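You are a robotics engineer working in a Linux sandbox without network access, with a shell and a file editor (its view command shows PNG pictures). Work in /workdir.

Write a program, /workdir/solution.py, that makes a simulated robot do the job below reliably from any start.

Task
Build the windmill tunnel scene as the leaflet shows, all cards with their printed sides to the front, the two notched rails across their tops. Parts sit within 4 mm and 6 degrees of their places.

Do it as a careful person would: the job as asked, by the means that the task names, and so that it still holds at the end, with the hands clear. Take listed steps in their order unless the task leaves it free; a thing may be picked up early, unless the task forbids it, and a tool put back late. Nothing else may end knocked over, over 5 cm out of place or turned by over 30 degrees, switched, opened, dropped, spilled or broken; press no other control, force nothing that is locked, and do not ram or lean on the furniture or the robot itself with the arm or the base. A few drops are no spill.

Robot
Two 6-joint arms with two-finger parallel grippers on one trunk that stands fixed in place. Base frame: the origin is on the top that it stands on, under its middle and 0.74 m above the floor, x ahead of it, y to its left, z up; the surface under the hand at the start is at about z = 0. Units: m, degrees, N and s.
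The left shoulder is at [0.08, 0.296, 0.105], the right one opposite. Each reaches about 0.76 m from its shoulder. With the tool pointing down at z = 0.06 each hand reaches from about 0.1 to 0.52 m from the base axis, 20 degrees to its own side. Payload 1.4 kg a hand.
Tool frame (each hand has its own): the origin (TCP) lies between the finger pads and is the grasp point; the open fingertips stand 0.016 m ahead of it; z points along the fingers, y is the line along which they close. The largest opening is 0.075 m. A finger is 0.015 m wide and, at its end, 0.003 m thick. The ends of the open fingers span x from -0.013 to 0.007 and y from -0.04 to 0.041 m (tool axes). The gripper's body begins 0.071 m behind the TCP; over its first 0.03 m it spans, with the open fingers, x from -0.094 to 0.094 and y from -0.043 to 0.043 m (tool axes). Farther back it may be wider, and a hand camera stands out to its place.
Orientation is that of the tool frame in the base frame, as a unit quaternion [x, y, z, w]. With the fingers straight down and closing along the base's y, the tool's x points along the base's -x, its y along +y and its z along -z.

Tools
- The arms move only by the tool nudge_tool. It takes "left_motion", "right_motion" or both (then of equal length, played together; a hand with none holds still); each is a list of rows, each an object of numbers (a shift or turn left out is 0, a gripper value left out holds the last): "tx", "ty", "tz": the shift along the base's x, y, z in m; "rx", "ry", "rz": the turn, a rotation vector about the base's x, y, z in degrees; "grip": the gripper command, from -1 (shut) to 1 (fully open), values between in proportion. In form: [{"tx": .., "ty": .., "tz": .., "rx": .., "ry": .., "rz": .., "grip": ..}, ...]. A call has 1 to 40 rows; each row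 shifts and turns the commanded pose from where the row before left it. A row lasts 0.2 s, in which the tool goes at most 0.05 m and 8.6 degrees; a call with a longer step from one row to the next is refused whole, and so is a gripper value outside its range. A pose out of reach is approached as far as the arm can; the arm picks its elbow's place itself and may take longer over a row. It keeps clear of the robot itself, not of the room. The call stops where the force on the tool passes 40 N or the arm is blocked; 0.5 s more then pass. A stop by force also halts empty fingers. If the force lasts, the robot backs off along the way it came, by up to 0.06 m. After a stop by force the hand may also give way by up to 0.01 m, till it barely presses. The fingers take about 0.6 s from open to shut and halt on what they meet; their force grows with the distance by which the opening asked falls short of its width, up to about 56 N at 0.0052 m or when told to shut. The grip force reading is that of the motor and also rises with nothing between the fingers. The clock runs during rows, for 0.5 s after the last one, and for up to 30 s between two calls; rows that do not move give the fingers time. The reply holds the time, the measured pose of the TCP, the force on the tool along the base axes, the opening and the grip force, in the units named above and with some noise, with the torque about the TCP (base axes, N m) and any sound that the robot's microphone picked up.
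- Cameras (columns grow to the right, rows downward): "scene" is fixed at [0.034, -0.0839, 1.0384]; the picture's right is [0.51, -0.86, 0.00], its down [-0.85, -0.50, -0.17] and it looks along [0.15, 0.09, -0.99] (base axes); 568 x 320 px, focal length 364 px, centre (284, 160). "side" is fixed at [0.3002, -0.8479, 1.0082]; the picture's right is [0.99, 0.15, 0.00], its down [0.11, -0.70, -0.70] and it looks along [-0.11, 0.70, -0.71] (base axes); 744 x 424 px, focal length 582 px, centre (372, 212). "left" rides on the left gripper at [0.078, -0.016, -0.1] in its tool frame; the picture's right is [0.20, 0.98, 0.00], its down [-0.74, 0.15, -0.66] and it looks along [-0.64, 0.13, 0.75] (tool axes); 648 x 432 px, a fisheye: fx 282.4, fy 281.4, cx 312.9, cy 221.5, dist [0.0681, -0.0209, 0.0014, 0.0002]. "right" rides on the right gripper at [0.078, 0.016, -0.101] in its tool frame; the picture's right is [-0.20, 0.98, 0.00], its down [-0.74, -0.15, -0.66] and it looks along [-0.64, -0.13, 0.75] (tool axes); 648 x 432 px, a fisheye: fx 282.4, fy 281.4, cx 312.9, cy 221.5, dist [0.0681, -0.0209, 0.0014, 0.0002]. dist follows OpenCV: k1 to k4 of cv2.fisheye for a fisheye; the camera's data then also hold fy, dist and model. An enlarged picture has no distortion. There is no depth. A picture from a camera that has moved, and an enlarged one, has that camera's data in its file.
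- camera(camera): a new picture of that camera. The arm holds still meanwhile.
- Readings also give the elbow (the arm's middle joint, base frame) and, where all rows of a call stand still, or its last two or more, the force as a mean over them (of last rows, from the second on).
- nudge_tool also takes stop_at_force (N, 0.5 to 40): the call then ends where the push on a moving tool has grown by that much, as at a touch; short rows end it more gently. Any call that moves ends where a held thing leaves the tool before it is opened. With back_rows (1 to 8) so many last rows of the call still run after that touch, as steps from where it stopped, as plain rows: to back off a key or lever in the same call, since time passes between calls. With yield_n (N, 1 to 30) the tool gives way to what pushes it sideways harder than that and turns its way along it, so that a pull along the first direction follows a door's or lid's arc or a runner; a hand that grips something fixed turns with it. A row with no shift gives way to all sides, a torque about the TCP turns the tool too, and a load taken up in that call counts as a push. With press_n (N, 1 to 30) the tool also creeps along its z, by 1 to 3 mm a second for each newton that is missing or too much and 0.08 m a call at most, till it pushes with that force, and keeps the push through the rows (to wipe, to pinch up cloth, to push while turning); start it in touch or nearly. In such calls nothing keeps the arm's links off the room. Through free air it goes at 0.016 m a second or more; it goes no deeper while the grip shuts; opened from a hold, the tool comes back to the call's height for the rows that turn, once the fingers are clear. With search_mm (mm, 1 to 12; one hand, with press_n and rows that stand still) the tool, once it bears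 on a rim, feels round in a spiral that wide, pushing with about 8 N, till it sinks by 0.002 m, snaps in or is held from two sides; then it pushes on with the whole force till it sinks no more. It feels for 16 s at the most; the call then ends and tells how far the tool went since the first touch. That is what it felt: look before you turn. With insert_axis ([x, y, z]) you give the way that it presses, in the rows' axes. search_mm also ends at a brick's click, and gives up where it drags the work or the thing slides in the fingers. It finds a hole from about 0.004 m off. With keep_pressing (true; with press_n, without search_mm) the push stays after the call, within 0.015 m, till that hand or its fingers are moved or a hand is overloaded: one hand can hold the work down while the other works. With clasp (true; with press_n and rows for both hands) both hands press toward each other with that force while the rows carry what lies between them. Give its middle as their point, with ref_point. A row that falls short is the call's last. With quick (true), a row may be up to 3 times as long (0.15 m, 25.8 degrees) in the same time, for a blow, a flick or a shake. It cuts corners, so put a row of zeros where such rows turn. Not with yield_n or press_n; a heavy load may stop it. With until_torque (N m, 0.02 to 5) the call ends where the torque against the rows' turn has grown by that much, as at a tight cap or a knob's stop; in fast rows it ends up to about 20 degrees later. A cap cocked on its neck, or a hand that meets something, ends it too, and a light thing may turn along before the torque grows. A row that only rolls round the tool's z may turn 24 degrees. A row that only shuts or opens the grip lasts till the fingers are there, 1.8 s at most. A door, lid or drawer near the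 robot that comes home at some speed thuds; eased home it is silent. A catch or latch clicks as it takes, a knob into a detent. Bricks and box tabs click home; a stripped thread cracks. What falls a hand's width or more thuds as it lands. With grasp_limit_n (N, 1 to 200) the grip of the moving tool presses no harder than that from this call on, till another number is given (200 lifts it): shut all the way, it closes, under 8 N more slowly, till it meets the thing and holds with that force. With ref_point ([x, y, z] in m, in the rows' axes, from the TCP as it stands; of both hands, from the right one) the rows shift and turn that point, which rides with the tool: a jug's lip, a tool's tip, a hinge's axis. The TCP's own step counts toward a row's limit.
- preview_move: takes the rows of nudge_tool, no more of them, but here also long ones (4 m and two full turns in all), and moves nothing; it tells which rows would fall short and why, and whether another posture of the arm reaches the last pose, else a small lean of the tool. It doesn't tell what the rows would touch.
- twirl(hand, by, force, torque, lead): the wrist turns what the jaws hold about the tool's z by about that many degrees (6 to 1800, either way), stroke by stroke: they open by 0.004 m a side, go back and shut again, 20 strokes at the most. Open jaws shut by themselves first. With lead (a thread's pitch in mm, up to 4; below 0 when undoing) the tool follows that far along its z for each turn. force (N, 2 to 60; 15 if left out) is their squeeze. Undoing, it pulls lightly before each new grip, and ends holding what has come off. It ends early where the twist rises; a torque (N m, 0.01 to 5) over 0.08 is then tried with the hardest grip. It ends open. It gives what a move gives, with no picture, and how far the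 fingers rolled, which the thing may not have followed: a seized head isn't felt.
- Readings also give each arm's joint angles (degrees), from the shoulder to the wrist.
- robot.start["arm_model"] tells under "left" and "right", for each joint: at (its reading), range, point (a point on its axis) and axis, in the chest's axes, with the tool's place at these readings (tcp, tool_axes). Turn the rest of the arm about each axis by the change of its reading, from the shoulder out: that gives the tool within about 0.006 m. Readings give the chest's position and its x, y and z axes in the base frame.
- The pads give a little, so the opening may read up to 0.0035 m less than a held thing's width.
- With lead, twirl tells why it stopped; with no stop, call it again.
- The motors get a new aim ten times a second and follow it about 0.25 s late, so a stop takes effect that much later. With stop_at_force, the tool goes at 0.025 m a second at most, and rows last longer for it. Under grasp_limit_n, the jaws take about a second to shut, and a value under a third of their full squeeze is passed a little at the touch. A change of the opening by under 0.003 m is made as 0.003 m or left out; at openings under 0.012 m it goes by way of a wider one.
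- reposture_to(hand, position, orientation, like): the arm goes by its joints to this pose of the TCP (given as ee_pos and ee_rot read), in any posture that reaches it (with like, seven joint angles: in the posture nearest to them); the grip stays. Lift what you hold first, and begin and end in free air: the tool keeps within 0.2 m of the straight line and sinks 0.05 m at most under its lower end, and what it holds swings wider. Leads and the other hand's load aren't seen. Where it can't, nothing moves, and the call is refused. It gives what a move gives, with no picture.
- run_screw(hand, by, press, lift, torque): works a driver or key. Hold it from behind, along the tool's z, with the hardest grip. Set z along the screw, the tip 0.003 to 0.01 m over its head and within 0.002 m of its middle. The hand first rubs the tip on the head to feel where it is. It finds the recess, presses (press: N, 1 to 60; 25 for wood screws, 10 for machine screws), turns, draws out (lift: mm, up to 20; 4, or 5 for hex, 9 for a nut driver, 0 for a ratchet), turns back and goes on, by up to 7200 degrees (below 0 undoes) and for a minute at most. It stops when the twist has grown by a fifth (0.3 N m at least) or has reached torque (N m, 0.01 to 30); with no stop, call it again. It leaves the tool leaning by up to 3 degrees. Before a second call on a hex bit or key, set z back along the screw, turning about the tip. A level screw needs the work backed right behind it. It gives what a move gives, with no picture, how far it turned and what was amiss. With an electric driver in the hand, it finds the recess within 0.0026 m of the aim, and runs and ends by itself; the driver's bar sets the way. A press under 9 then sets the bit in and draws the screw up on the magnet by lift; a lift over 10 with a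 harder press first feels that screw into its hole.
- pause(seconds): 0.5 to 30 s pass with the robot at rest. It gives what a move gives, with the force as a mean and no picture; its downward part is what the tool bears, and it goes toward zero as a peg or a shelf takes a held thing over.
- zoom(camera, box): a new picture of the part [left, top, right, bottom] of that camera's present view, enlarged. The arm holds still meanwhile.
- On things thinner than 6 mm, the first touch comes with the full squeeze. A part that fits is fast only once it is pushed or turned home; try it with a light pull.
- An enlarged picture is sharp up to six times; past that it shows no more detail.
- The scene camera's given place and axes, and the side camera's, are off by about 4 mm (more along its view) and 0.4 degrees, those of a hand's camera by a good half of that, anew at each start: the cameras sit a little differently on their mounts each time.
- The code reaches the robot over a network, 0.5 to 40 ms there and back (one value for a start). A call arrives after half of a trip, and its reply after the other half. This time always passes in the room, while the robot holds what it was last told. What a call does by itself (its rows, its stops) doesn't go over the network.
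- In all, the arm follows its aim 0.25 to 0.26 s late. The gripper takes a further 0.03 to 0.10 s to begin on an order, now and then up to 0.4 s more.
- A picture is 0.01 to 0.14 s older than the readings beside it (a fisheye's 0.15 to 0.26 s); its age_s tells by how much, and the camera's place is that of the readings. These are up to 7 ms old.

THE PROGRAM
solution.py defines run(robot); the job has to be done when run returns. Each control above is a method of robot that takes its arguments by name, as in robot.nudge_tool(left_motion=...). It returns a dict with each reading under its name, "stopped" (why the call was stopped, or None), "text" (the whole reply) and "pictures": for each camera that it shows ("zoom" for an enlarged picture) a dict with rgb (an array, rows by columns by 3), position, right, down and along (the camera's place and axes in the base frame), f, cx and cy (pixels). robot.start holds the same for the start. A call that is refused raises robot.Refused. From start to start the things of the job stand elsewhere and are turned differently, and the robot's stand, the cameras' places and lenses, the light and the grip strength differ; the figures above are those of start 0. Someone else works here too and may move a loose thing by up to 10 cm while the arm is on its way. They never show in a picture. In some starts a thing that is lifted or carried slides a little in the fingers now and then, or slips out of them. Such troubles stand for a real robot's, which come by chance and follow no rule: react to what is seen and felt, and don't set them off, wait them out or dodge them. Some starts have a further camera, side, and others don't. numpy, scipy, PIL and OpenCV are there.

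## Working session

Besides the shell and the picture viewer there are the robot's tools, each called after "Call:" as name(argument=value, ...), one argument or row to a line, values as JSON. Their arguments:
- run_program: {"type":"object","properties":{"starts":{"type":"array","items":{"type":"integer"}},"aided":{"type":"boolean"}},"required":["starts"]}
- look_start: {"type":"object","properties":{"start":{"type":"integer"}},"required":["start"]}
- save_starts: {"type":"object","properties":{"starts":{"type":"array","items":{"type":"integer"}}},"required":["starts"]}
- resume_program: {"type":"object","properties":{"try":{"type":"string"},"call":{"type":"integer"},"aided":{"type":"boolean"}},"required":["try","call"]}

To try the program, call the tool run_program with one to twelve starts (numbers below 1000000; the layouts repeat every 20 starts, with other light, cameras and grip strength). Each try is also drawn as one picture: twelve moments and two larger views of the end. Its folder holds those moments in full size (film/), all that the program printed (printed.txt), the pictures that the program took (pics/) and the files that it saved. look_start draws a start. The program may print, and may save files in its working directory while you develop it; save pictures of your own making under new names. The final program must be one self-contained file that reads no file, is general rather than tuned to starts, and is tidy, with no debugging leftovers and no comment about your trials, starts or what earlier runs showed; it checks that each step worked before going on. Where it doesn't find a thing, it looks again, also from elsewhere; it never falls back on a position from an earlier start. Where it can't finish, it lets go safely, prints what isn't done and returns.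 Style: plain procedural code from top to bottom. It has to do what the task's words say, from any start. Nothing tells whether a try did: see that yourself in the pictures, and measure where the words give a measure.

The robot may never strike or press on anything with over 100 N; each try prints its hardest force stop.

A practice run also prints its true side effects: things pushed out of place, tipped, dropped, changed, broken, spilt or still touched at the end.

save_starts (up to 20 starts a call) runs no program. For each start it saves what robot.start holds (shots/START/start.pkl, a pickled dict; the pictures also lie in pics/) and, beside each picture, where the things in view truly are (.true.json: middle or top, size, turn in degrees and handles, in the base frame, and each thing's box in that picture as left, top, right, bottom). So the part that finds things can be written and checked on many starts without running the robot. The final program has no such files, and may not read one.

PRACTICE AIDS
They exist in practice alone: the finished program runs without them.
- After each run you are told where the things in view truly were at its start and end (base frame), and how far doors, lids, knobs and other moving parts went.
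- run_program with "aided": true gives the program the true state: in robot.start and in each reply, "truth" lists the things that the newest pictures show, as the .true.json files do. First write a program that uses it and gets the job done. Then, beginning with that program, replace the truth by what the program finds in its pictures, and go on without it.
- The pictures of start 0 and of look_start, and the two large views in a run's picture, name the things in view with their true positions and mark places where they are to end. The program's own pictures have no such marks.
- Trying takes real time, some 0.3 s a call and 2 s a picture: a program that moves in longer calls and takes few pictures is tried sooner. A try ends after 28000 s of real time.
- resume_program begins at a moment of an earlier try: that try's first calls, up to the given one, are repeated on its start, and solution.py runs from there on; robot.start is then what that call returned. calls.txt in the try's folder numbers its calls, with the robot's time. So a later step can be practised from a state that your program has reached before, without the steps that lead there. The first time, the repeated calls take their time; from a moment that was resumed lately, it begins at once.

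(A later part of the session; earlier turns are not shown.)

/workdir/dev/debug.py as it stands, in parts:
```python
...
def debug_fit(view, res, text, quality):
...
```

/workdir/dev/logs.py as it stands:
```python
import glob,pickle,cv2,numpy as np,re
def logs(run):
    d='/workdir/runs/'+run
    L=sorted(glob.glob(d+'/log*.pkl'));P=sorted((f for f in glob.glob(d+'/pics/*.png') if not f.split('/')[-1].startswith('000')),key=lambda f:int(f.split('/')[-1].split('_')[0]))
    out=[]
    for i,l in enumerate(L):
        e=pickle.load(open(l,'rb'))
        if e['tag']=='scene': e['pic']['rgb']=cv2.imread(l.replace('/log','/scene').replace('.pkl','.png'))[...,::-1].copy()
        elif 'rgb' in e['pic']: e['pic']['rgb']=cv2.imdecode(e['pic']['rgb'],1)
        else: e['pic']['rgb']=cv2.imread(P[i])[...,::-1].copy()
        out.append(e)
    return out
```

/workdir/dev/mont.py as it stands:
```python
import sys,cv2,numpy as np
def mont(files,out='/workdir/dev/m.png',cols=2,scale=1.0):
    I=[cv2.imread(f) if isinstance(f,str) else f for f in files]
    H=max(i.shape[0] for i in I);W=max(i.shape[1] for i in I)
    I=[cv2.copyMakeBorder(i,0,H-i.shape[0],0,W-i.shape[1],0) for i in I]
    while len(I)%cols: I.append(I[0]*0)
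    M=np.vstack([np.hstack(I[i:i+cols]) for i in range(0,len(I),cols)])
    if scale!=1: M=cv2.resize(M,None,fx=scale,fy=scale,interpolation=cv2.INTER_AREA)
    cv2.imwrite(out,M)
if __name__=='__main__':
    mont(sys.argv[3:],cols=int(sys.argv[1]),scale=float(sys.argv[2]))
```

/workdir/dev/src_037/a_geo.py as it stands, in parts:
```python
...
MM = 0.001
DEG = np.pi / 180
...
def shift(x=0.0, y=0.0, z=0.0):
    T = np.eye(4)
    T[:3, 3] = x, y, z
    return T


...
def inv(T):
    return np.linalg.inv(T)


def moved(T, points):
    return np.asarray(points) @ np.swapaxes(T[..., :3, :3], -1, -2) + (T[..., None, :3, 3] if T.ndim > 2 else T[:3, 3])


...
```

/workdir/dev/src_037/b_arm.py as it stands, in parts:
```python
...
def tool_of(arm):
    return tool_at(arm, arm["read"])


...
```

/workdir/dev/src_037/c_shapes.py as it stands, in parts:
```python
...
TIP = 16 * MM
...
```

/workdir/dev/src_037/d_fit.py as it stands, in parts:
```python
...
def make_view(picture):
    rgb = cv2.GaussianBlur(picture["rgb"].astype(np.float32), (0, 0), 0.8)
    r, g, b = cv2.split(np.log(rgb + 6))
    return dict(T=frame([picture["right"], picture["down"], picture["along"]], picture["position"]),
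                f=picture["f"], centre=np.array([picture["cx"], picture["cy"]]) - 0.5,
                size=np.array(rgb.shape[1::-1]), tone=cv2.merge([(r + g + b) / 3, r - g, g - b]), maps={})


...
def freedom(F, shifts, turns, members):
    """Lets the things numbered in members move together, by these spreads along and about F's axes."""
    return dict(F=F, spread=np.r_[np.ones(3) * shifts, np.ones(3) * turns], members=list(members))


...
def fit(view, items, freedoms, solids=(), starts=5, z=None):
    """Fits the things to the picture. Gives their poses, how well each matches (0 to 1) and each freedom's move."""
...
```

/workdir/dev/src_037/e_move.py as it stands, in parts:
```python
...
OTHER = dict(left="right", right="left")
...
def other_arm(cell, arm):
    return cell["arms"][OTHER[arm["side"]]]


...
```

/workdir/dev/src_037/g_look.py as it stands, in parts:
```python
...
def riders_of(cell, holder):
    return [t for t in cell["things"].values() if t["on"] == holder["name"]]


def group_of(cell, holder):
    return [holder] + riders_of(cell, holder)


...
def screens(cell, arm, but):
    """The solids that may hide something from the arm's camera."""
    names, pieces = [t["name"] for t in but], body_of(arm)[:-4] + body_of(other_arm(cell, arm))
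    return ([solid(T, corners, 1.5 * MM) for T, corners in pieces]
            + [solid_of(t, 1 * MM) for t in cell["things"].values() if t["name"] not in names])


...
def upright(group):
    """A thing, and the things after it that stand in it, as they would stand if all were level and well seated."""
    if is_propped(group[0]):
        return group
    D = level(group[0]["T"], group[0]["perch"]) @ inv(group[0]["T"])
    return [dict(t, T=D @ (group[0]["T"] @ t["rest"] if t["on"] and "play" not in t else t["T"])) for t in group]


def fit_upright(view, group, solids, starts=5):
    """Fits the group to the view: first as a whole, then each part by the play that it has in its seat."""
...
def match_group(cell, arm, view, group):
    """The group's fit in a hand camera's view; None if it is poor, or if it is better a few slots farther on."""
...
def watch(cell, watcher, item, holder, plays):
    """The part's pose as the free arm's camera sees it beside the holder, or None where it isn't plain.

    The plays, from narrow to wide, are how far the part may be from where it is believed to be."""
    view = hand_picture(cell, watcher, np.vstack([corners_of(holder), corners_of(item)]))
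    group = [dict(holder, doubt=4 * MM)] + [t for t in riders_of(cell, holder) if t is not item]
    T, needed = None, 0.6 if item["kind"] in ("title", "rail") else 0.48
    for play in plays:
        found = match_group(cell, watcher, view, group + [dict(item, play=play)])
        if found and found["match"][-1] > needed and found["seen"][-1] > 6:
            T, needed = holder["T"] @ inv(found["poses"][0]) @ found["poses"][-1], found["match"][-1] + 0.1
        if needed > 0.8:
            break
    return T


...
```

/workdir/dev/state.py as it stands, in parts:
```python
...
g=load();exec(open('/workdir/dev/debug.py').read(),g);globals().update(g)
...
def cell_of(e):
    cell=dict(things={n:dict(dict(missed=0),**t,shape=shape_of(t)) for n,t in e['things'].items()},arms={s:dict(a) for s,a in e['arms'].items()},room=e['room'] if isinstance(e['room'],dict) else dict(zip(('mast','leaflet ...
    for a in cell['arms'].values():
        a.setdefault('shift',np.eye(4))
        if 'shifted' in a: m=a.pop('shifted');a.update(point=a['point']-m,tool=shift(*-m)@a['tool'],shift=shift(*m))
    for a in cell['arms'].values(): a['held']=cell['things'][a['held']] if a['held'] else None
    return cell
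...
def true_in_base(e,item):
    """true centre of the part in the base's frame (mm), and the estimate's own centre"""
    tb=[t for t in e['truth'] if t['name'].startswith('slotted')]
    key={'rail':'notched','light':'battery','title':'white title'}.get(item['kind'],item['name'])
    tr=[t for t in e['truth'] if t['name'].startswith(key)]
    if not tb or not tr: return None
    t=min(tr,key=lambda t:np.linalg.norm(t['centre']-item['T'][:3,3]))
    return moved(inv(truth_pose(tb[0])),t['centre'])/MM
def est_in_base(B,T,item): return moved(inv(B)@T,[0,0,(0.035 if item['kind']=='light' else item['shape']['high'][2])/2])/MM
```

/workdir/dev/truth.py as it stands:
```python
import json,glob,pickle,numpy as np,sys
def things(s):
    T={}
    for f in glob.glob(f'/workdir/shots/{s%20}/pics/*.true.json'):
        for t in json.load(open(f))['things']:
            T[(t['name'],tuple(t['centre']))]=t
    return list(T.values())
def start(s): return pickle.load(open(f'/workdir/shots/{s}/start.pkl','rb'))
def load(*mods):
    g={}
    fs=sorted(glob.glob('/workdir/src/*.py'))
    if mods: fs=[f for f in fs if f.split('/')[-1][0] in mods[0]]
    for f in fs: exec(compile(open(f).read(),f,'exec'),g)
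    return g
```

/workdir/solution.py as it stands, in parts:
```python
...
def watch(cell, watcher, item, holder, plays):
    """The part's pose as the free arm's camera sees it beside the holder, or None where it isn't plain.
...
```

```bash
cd /workdir/dev && cat > t80.py <<'EOF'
"""watcher views: old and new way against the truth"""
from state import *
import sys,time
g['note']=lambda *w:None; g['debug_fit']=lambda *a:None
def old(cell,watcher,view,item,holder,plays,bar=0.5):
    group = [dict(holder, doubt=4 * MM)] + [t for t in riders_of(cell, holder) if t is not item]
    T, needed, q = None, 0.6 if item["kind"] in ("title", "rail") else 0.48, 0
    for play in plays:
        found = match_group(cell, watcher, view, group + [dict(item, play=play)])
        if found and found["quality"]>bar and found["match"][-1] > needed and found["seen"][-1] > 6:
            T, needed,q = inv(found["poses"][0]) @ found["poses"][-1], found["match"][-1] + 0.1, found["quality"]
        if needed > 0.8: break
    return T,q
def register(cell,watcher,view,item,holder):
    group=upright([t for t in group_of(cell,holder) if t is not item])
    free=freedom(view["T"],4*MM,1.3*DEG,range(len(group)))
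    f=fit(view,group,[free],screens(cell,watcher,group),8)
    return dict(view,T=inv(f["moves"][0])@view["T"]),f["moves"][0]
def entries(run):
    for f in sorted(glob.glob('/workdir/runs/%s/log*.pkl'%run)):
        e=pickle.load(open(f,'rb'))
        if e['tag']!='hand' or not e['truth'] or 'rgb' not in e['pic']: continue
        held=e['arms'][OTHER[e['side']]]['held']
        if not held or e['arms'][e['side']]['held'] or e['things'][held]['kind']=='fallen': continue
        e['pic']['rgb']=cv2.imdecode(e['pic']['rgb'],1)
        for t in e['things'].values(): t.setdefault('upset',False); t.setdefault('perch',0.0)
        yield int(f[-7:-4]),e,held
if __name__=='__main__':
  kinds=sys.argv[1].split(',')
  for run in sys.argv[2:]:
    for n,e,held in entries(run):
        if e['things'][held]['kind'] not in kinds: continue
        cell=cell_of(e);w=cell['arms'][e['side']];arm=other_arm(cell,w);item=arm['held'];holder=cell['things']['base']
        if np.linalg.norm((item['T']-holder['T'])[:2,3])>0.11: continue
        v=make_view(e['pic']);v['T']=tool_of(w)@w['eye']
        tr=true_in_base(e,item)
        if tr is None: continue
        pads=inv(arm["in_hand"]) @ shift(z=TIP / 2)
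        plays=[(pads, (slide, 0.5, slide, 0.25, 0.7 * slide, 0.25)) for slide in (1.5, 7)]
        v2,D=register(cell,w,v,item,holder)
        out=[]
        for view in (v,v2):
            T,q=old(cell,w,view,item,holder,plays)
            out+=[q,*(est_in_base(np.eye(4),T,item)-tr if T is not None else [np.nan]*3)]
        print(run,n,item['kind'],*['%.2f'%x for x in [*out,*(moved(D,item['T'][:3,3])-item['T'][:3,3])/MM]],flush=True)
EOF
export OMP_NUM_THREADS=1 OPENBLAS_NUM_THREADS=1; time python3 t80.py title 038_start93 022_start53
```

```text
038_start93 87 title 0.57 1.08 2.09 0.45 0.73 0.40 1.03 0.99 -4.41 2.91 -12.61
038_start93 90 title 0.52 1.62 -1.73 -10.73 0.71 -0.18 1.31 0.47 1.49 9.34 -10.70
022_start53 103 title 0.54 0.52 0.69 0.09 0.75 0.04 1.26 0.53 0.20 8.01 -12.70
022_start53 105 title 0.00 nan nan nan 0.70 0.17 1.53 0.39 -0.41 7.00 -11.93
real	0m20.992s
user	0m20.061s
sys	0m0.259s
```

```bash
cd /workdir/dev && export OMP_NUM_THREADS=1 OPENBLAS_NUM_THREADS=1
R=($(ls ../runs | grep -E '^(02[0-6]|034|036)_' | while read r; do [ -f ../runs/$r/notes.txt ] && echo $r; done)); N=${#R[@]}; echo $N
(python3 t80.py title ${R[@]:0:$((N/2))} > /tmp/a1.txt 2>&1; python3 t80.py card,rail $(ls ../runs | grep -E '^026_') > /tmp/a2.txt 2>&1) &
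(python3 t80.py title ${R[@]:$((N/2))} > /tmp/b1.txt 2>&1; python3 t80.py card,rail $(ls ../runs | grep -E '^024_') > /tmp/b2.txt 2>&1) &
wait; wc -l /tmp/[ab][12].txt
```

```text
60
   48 /tmp/a1.txt
  114 /tmp/a2.txt
   54 /tmp/b1.txt
  120 /tmp/b2.txt
  336 total
```

```bash
cd /workdir/dev && cat > t81.py <<'EOF'
import sys,numpy as np
np.set_printoptions(precision=2,suppress=True,linewidth=200)
L=[l.split() for f in sys.argv[1:] for l in open(f) if l[0]=='0']
for kind in ('title','card','rail'):
    R=[l for l in L if l[2]==kind]; A=np.array([l[3:] for l in R],float)
    if not len(A): continue
    for name,B in (('old',A[:,:4]),('new',A[:,4:8])):
        ok=~np.isnan(B[:,1]);E=B[ok,1:]
        print(kind,name,len(B),'none',(~ok).sum(),'q min/med %.2f %.2f'%(B[ok,0].min(),np.median(B[ok,0])),'mean',E.mean(0),'sd',E.std(0),'max',abs(E).max(0))
    print('  moves',np.percentile(np.linalg.norm(A[:,8:],axis=1),[50,90,99,100]))
    for l,a in zip(R,A):
        if not np.abs(a[1:4]-a[5:8]).max()<1.2: print('   ',*l)
EOF
python3 t81.py /tmp/[ab][12].txt
```

```text
title old 102 none 3 q min/med 0.54 0.75 mean [0.06 0.08 0.87] sd [0.92 1.63 0.93] max [4.36 8.24 5.09]
title new 102 none 1 q min/med 0.62 0.76 mean [0.09 0.08 0.84] sd [0.93 1.65 0.89] max [4.74 8.91 5.54]
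  moves [ 3.67  7.97 15.9  38.45]
    021_start43 93 title 0.76 1.33 1.12 -2.65 0.76 1.06 0.82 -1.33 0.34 4.88 2.73
    022_start49 82 title 0.00 nan nan nan 0.00 nan nan nan -2.02 1.57 -3.16
    022_start53 105 title 0.00 nan nan nan 0.70 0.17 1.53 0.39 -0.41 7.00 -11.93
    026_start89 87 title 0.00 nan nan nan 0.77 0.85 -1.14 1.17 -30.03 -23.89 -2.41
card old 186 none 0 q min/med 0.71 0.81 mean [0.22 0.07 0.62] sd [0.45 0.59 0.41] max [1.2  1.77 1.6 ]
card new 186 none 0 q min/med 0.71 0.81 mean [0.21 0.07 0.63] sd [0.45 0.59 0.42] max [1.29 1.77 1.61]
  moves [2.2  4.2  5.27 7.95]
rail old 48 none 0 q min/med 0.74 0.83 mean [0.33 0.11 0.58] sd [1.21 0.52 0.29] max [3.09 1.   1.06]
rail new 48 none 0 q min/med 0.75 0.83 mean [0.33 0.11 0.59] sd [1.22 0.52 0.29] max [3.12 1.07 1.1 ]
  moves [2.83 4.73 6.05 6.45]
```

```bash
cd /workdir/dev && cat /tmp/[ab]1.txt | awk '{a=$9;b=$10;c=$11; if (a<0)a=-a; if(b<0)b=-b; if(c<0)c=-c; if (a>2||b>2.5||c>2.5||$8<0.68) print}'
```

```text
021_start43 75 title 0.79 1.45 3.59 -0.76 0.77 1.30 3.28 -0.59 -0.91 4.03 2.86
021_start43 81 title 0.79 -4.36 -8.23 5.09 0.74 -4.74 -8.91 5.54 -5.12 5.64 2.35
021_start43 86 title 0.75 -3.46 -8.24 4.29 0.75 -3.45 -8.33 4.32 -5.44 5.88 3.22
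021_start43 88 title 0.78 -3.06 -7.22 4.49 0.74 -3.01 -6.92 4.46 -4.29 7.99 2.88
022_start49 82 title 0.00 nan nan nan 0.00 nan nan nan -2.02 1.57 -3.16
022_start49 84 title 0.66 0.49 0.05 1.57 0.62 0.63 -0.11 0.94 0.91 4.85 -6.57
023_start55 85 title 0.75 -0.86 1.49 1.70 0.72 -0.77 1.14 2.67 -1.78 -0.55 -2.51
024_start52 101 title 0.65 -0.28 0.76 1.98 0.66 -0.17 0.72 1.12 -2.25 -3.11 0.05
024_start60 90 title 0.73 -0.20 0.08 2.63 0.72 -0.20 0.08 2.62 -0.64 -4.36 -2.62
```

```bash
cd /workdir/dev && export OMP_NUM_THREADS=1 OPENBLAS_NUM_THREADS=1; cat > t82.py <<'EOF'
from t80 import *
import t80
ims=[]
for run,ns in (('021_start43',(75,81)),('022_start49',(82,84))):
  for n,e,held in entries(run):
    if n not in ns: continue
    cell=cell_of(e);w=cell['arms'][e['side']];arm=other_arm(cell,w);item=arm['held'];holder=cell['things']['base']
    v=make_view(e['pic']);v['T']=tool_of(w)@w['eye']
    v2,D=register(cell,w,v,item,holder)
    pads=inv(arm["in_hand"]) @ shift(z=TIP / 2)
    group = [dict(holder, doubt=4 * MM)] + [t for t in riders_of(cell, holder) if t is not item]
    for slide in (1.5,7):
        v3=dict(v2)
        f=fit_upright(v3,group+[dict(item,play=(pads, (slide, 0.5, slide, 0.25, 0.7 * slide, 0.25)))],screens(cell,w,group+[item]))
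        print(run,n,slide,'q %.2f item %.2f/%d'%(f['quality'],f['match'][-1],f['seen'][-1]),est_in_base(f['poses'][0],f['poses'][-1],item)-true_in_base(e,item),est_in_base(holder['T'],item['T'],item)-true_in_base(e,item))
        debug_fit(v3,f,'x',f['quality']); 
    ims.append(v3['overlay'])
mont(ims,cols=2,scale=0.9)
EOF
python3 t82.py
```

```text
021_start43 75 1.5 q 0.72 item 0.41/26 [  4.   -9.6 -10.9] [  3.7  -7.5 -12.5]
021_start43 75 7 q 0.77 item 0.82/18 [ 1.3  3.3 -0.6] [  3.7  -7.5 -12.5]
021_start43 81 1.5 q 0.71 item 0.42/19 [-5.7  3.   6.4] [-5.6  2.7  7.9]
021_start43 81 7 q 0.74 item 0.72/21 [-4.7 -8.9  5.5] [-5.6  2.7  7.9]
022_start49 82 1.5 q 0.23 item 0.27/28 [ 0.9 -0.5 -1.5] [ 1.   0.4 -0.9]
022_start49 82 7 q 0.26 item 0.45/18 [ -2.  -13.1  17.5] [ 1.   0.4 -0.9]
022_start49 84 1.5 q 0.62 item 0.67/14 [ 0.6 -0.1  0.9] [0.8 0.2 0.1]
022_start49 84 7 q 0.62 item 0.68/14 [ 0.6 -0.1  1. ] [0.8 0.2 0.1]
```

View /workdir/dev/m.png

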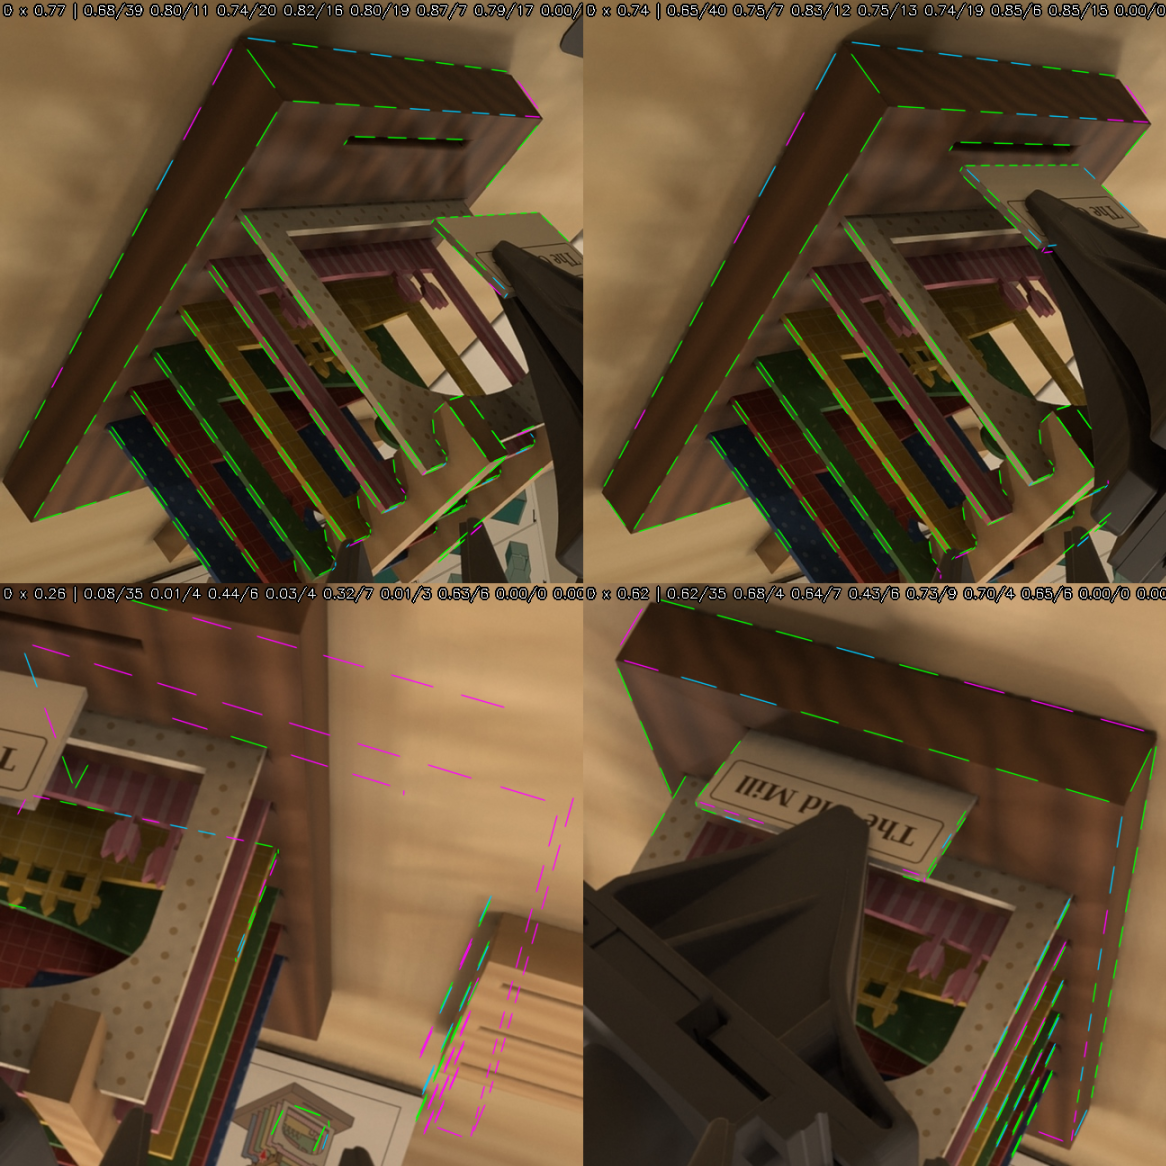

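```bash
cd /workdir && python3 - <<'EOF'
import glob,re,collections
import numpy as np
Q=collections.defaultdict(list);low=[]
for f in sorted(glob.glob('runs/02[2-9]*/notes.txt')+glob.glob('runs/034*/notes.txt')):
    L=open(f).read().split('\n');best={}
    for i,l in enumerate(L):
        m=re.match(r'\[(\d+)\]   quality ([\d.]+) (\w+)',l)
        if m and float(m.group(2))>best.get(m.group(1),(0,))[0]: best[m.group(1)]=(float(m.group(2)),m.group(3),L[i+1][:90])
    for n,(q,name,nxt) in best.items():
        Q[name].append(q)
        if 0.42<q<0.63: low.append((f.split('/')[1],n,q,name,nxt))
for k,v in Q.items(): print(k,len(v),np.histogram(v,[0,0.4,0.5,0.55,0.6,0.65,0.7,0.8,1])[0])
for r in low: print(*r)
EOF
```

```text
light 47 [ 3  0  0  0  1  9 34  0]
base 2719 [   2    0    1    1    0   14  674 2027]
rack 359 [  0   0   0   0   1   0  80 278]
rail 275 [  7   6   0   1   8  19 102 132]
022_start43 85 0.62 rail [85]   found rail 2 0.64 [0.2 1.7 4.1]
022_start49 72 0.62 rail [72]   found rail 2 0.64 [-1.7 -0.3 -0.9]
022_start53 90 0.6 rail [91]   quality 0.66 rail 2
022_start53 103 0.55 base [103]   watched [[0.5, -1.5, 0.6], [0.5, -1.6, 1.6]]
022_start53 105 0.54 base [106]   quality 0.78 base
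022_start57 74 0.61 rail [74]   found rail 1 0.63 [-0.1  0.9  1.2]
023_start51 75 0.44 rail [75] SETBACK the rail 1 isn't where it was
023_start51 79 0.49 rail [79] SETBACK the rail 1 isn't where it was
023_start51 83 0.49 rail [83] SETBACK the rail 1 isn't where it was
023_start51 91 0.49 rail [91] SETBACK the rail 1 isn't where it was
023_start55 65 0.61 rail [65]   found rail 1 0.63 [ 0.  -0.2  1.1]
023_start60 65 0.59 rail [65]   found rail 1 0.61 [-0.   0.1  1.1]
```

```bash
cd /workdir && dev/r.sh <<'EOF'
import os; os.chdir('/workdir'); from sub import sub
sub('src/g_look.py',('''    T, needed = None, 0.6 if item["kind"] in ("title", "rail") else 0.48
    for play in plays:
        found = match_group(cell, watcher, view, group + [dict(item, play=play)])
        if found and found["match"][-1] > needed and found["seen"][-1] > 6:
''','''    astray = freedom(view["T"], 4 * MM, 1.3 * DEG, range(len(group)))       # the holder tells where the camera is
    view["T"] = inv(fit(view, upright(group), [astray], screens(cell, watcher, group), 8)["moves"][0]) @ view["T"]
    T, needed = None, 0.6 if item["kind"] in ("title", "rail") else 0.48
    for play in plays:
        found = match_group(cell, watcher, view, group + [dict(item, play=play)])
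        if found and found["quality"] > 0.58 and found["match"][-1] > needed and found["seen"][-1] > 6:
'''))
EOF
awk '{k=$4; if (k==p && (k=="zoom"||k=="preview_move"||k=="nudge_tool")) {n++; next}; if (n) printf "(+%d) ", n; n=0; p=k; printf "%s:%s ", $1, substr($4,1,1)}' runs/037_start101/calls.txt | cut -c1-1500; echo; ls runs/037_start101/pics/*.png | sed 's/.*\///' | sort -n | awk -F_ '$1>85 && $1<290 {printf "%s ", $1}'
```

```text
1:n (+1) 3:z (+3) 7:n 8:z 9:n 10:z 11:n 12:z 13:n 14:z 15:n 16:z 17:n 18:z 19:n (+1) 21:z 22:n 23:z 24:n 25:z 26:n 27:z 28:n 29:z 30:n 31:z 32:n 33:z (+3) 37:n 38:z 39:n (+1) 41:z 42:n (+1) 44:z 45:n (+1) 47:z 48:n (+1) 50:z 51:n (+1) 53:z 54:n (+1) 56:z 57:n 58:p (+7) 66:n 67:z 68:n (+17) 86:z 87:n (+3) 91:z 92:n (+13) 106:z (+1) 108:n 109:z (+3) 113:p (+7) 121:n 122:z 123:n (+22) 146:z 147:n (+3) 151:z 152:n (+15) 168:z (+1) 170:n (+1) 172:p (+7) 180:n 181:z 182:n (+19) 202:z (+1) 204:n (+5) 210:z 211:n (+21) 233:z 234:n 235:z 236:n 237:p (+7) 245:n (+1) 247:z 248:n (+19) 268:z (+1) 270:n (+2) 273:z 274:n (+21) 296:z 297:n 298:z 299:n 300:p (+7) 308:n 309:z 310:n (+18) 329:z (+1) 331:n (+5) 337:z 338:n (+21) 360:z 361:n (+1) 363:z 364:n 365:p (+7) 373:n 374:z 375:n (+15) 391:z (+1) 393:n (+4) 398:z 399:n (+1) 401:z 402:n (+21) 424:z 425:n 426:z 427:n 428:p (+7) 436:n 437:z 438:n (+17) 456:z (+1) 458:n (+7) 466:z 467:n (+22) 490:z 491:n (+1) 493:z 494:n 495:p (+7) 503:n 504:z 505:n (+19) 525:z (+1) 527:n (+3) 531:z 532:n (+23) 556:z 557:n 558:z 559:n 560:p (+7) 568:n 569:z 570:n 571:z 572:n (+16) 589:z (+1) 591:n (+4) 596:z 597:n (+13) 611:z 612:n (+4) 617:z 618:n 619:z 620:n 621:p (+7) 629:n 630:z 631:n 632:z 633:n (+16) 650:z (+1) 652:n (+2) 655:z 656:n (+13) 670:z 671:n (+1) 673:z 674:n (+4) 679:z 680:n 681:z 682:n (+1) 684:z 685:n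 686:p (+7) 694:n 695:z 696:n (+13) 710:z 711:n (+3) 715:z 716:n (+12) 729:z (+1) 731:n (+2) 734:z 735:n (+1) 737:z 738:n 

086 106 112 128 129 131 132 133 134 145 171 176 194 195 208 230 231 238 262 265 277 
```

```bash
cd /workdir/runs/037_start101/pics && python3 /workdir/dev/mont.py 3 0.6 106_zoom.png 112_zoom.png 128_zoom.png 129_zoom.png 145_zoom.png 171_zoom.png 176_zoom.png 194_zoom.png 195_zoom.png
```

```text
(no output)
```

View /workdir/dev/m.png

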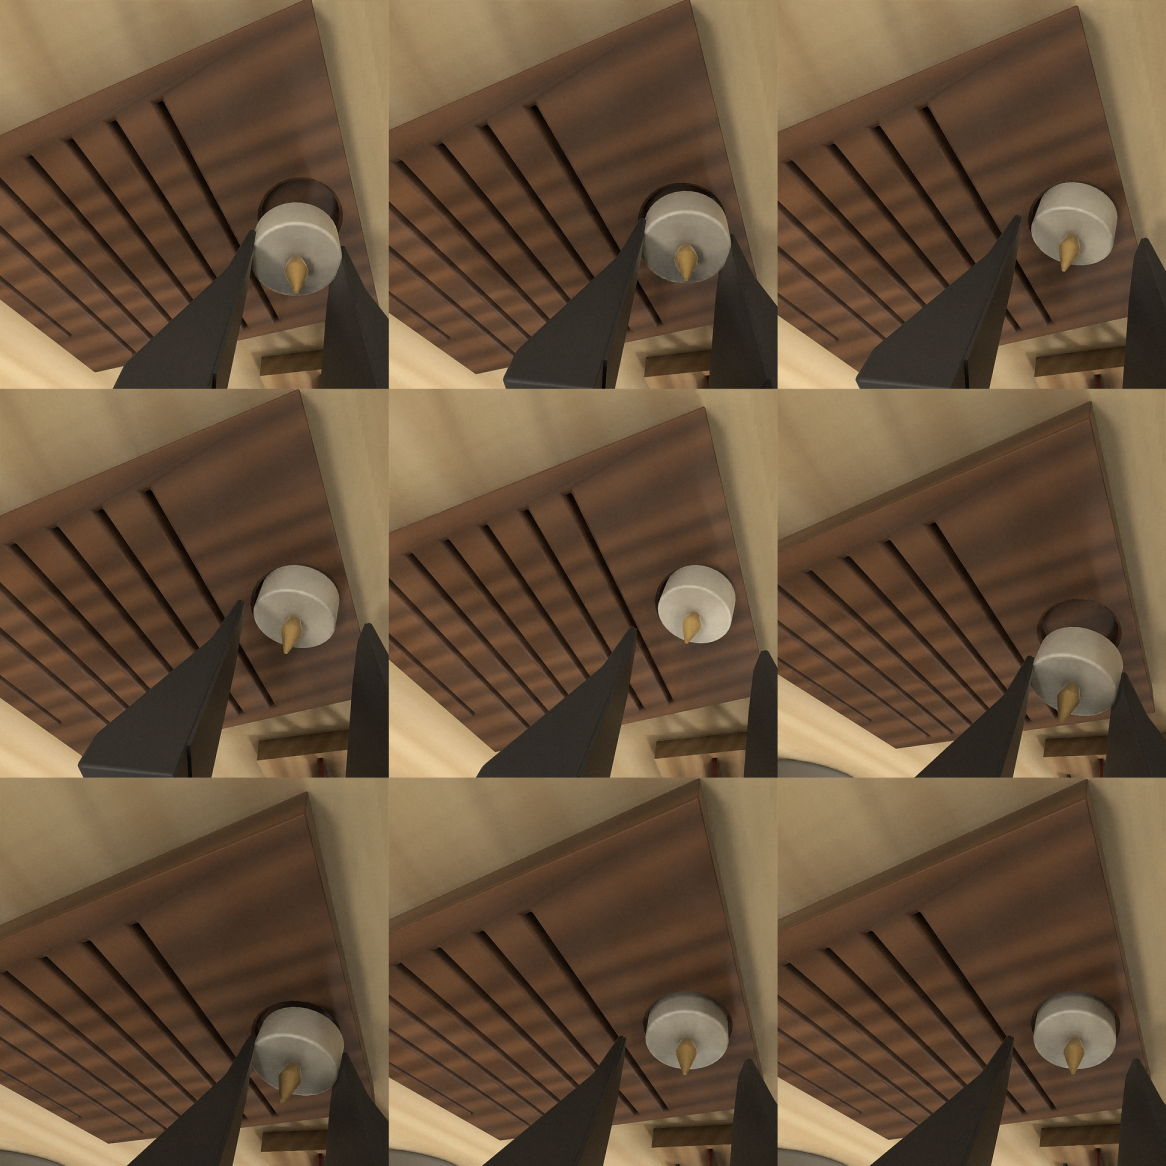

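```bash
cd /workdir && awk '$1>470 && $1<770 {k=$4; if (k==p && (k=="zoom"||k=="preview_move"||k=="nudge_tool")) {n++; next}; if (n) printf "(+%d) ", n; n=0; p=k; printf "%s:%s ", $1, substr($4,1,1)}' runs/037_start93/calls.txt | cut -c1-1500; echo; cd runs/037_start93/pics; python3 - <<'EOF'
import glob,json
fs=sorted(glob.glob('*_zoom.json'),key=lambda f:int(f.split('_')[0]))
print([int(f.split('_')[0]) for f in fs if 500<int(f.split('_')[0])<820 and json.load(open(f))['position'][2]<0.9])
EOF
```

```text
471:n (+6) 478:z 479:n (+20) 500:z 501:n 502:z 503:n 504:p (+7) 512:n 513:z 514:n 515:z 516:n (+14) 531:z (+11) 543:n 544:z 545:n 546:p (+7) 554:n 555:z 556:n (+14) 571:z (+11) 583:n 584:z 585:n 586:p (+7) 594:n 595:z 596:n (+15) 612:p 613:n 614:z 615:n (+29) 645:p (+3) 649:n 650:z 651:n (+5) 657:z 658:n (+17) 676:z 677:n 678:p (+7) 686:n (+1) 688:z 689:n 690:z 691:n (+14) 706:z (+1) 708:n (+3) 712:z 713:n (+15) 729:z 730:n 731:z 732:n 733:z 734:n (+4) 739:z 740:n 741:z 742:n 743:p (+7) 751:n 752:z 753:n 754:z 755:n 

[509, 510, 518, 540, 543, 554, 556, 586, 598, 628, 639, 658, 695, 703, 722, 734, 736, 753, 754, 759, 776, 778, 780, 786, 789, 800, 802, 818, 819]
```

```bash
cd /workdir/runs/037_start93/pics && python3 /workdir/dev/mont.py 4 0.45 554_zoom.png 556_zoom.png 586_zoom.png 598_zoom.png 628_zoom.png 639_zoom.png 658_zoom.png 695_zoom.png
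```

```text
(no output)
```

View /workdir/dev/m.png

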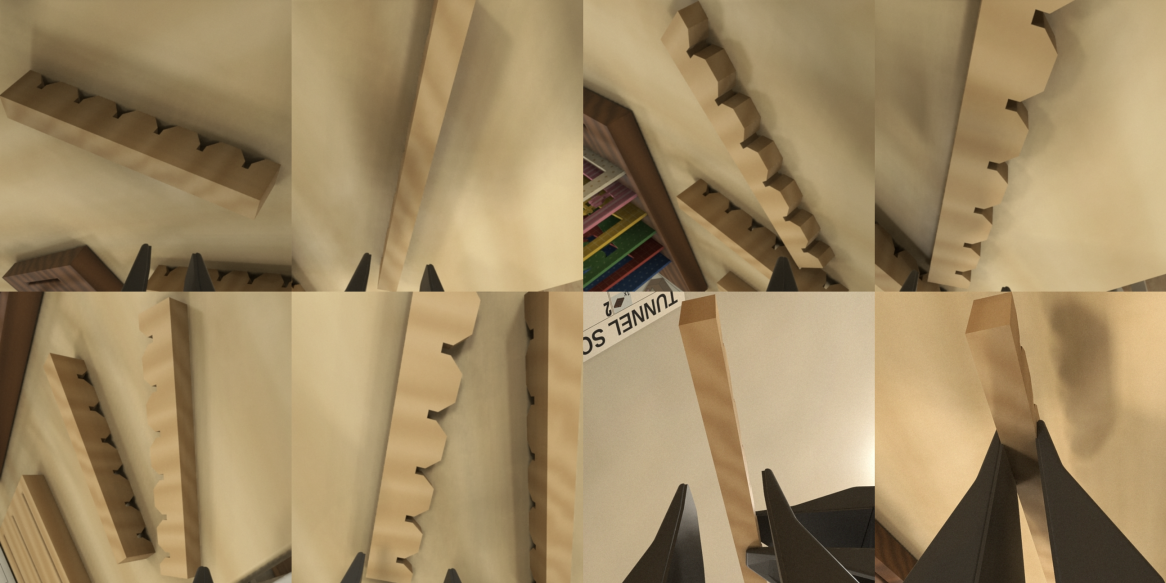

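```bash
cd /workdir && python3 dev/final.py && cp solution.py dev/solution_039.py && rm -rf dev/src_039 && cp -r src dev/src_039
rm -rf runs/037_start{23,92,94,96,98,99,102,125}/pics
```

```text
undefined: set()
never used: {'run', '_'}
keys never read: {'mast'}
1987 lines; longer than 120: 0 longest 120
```

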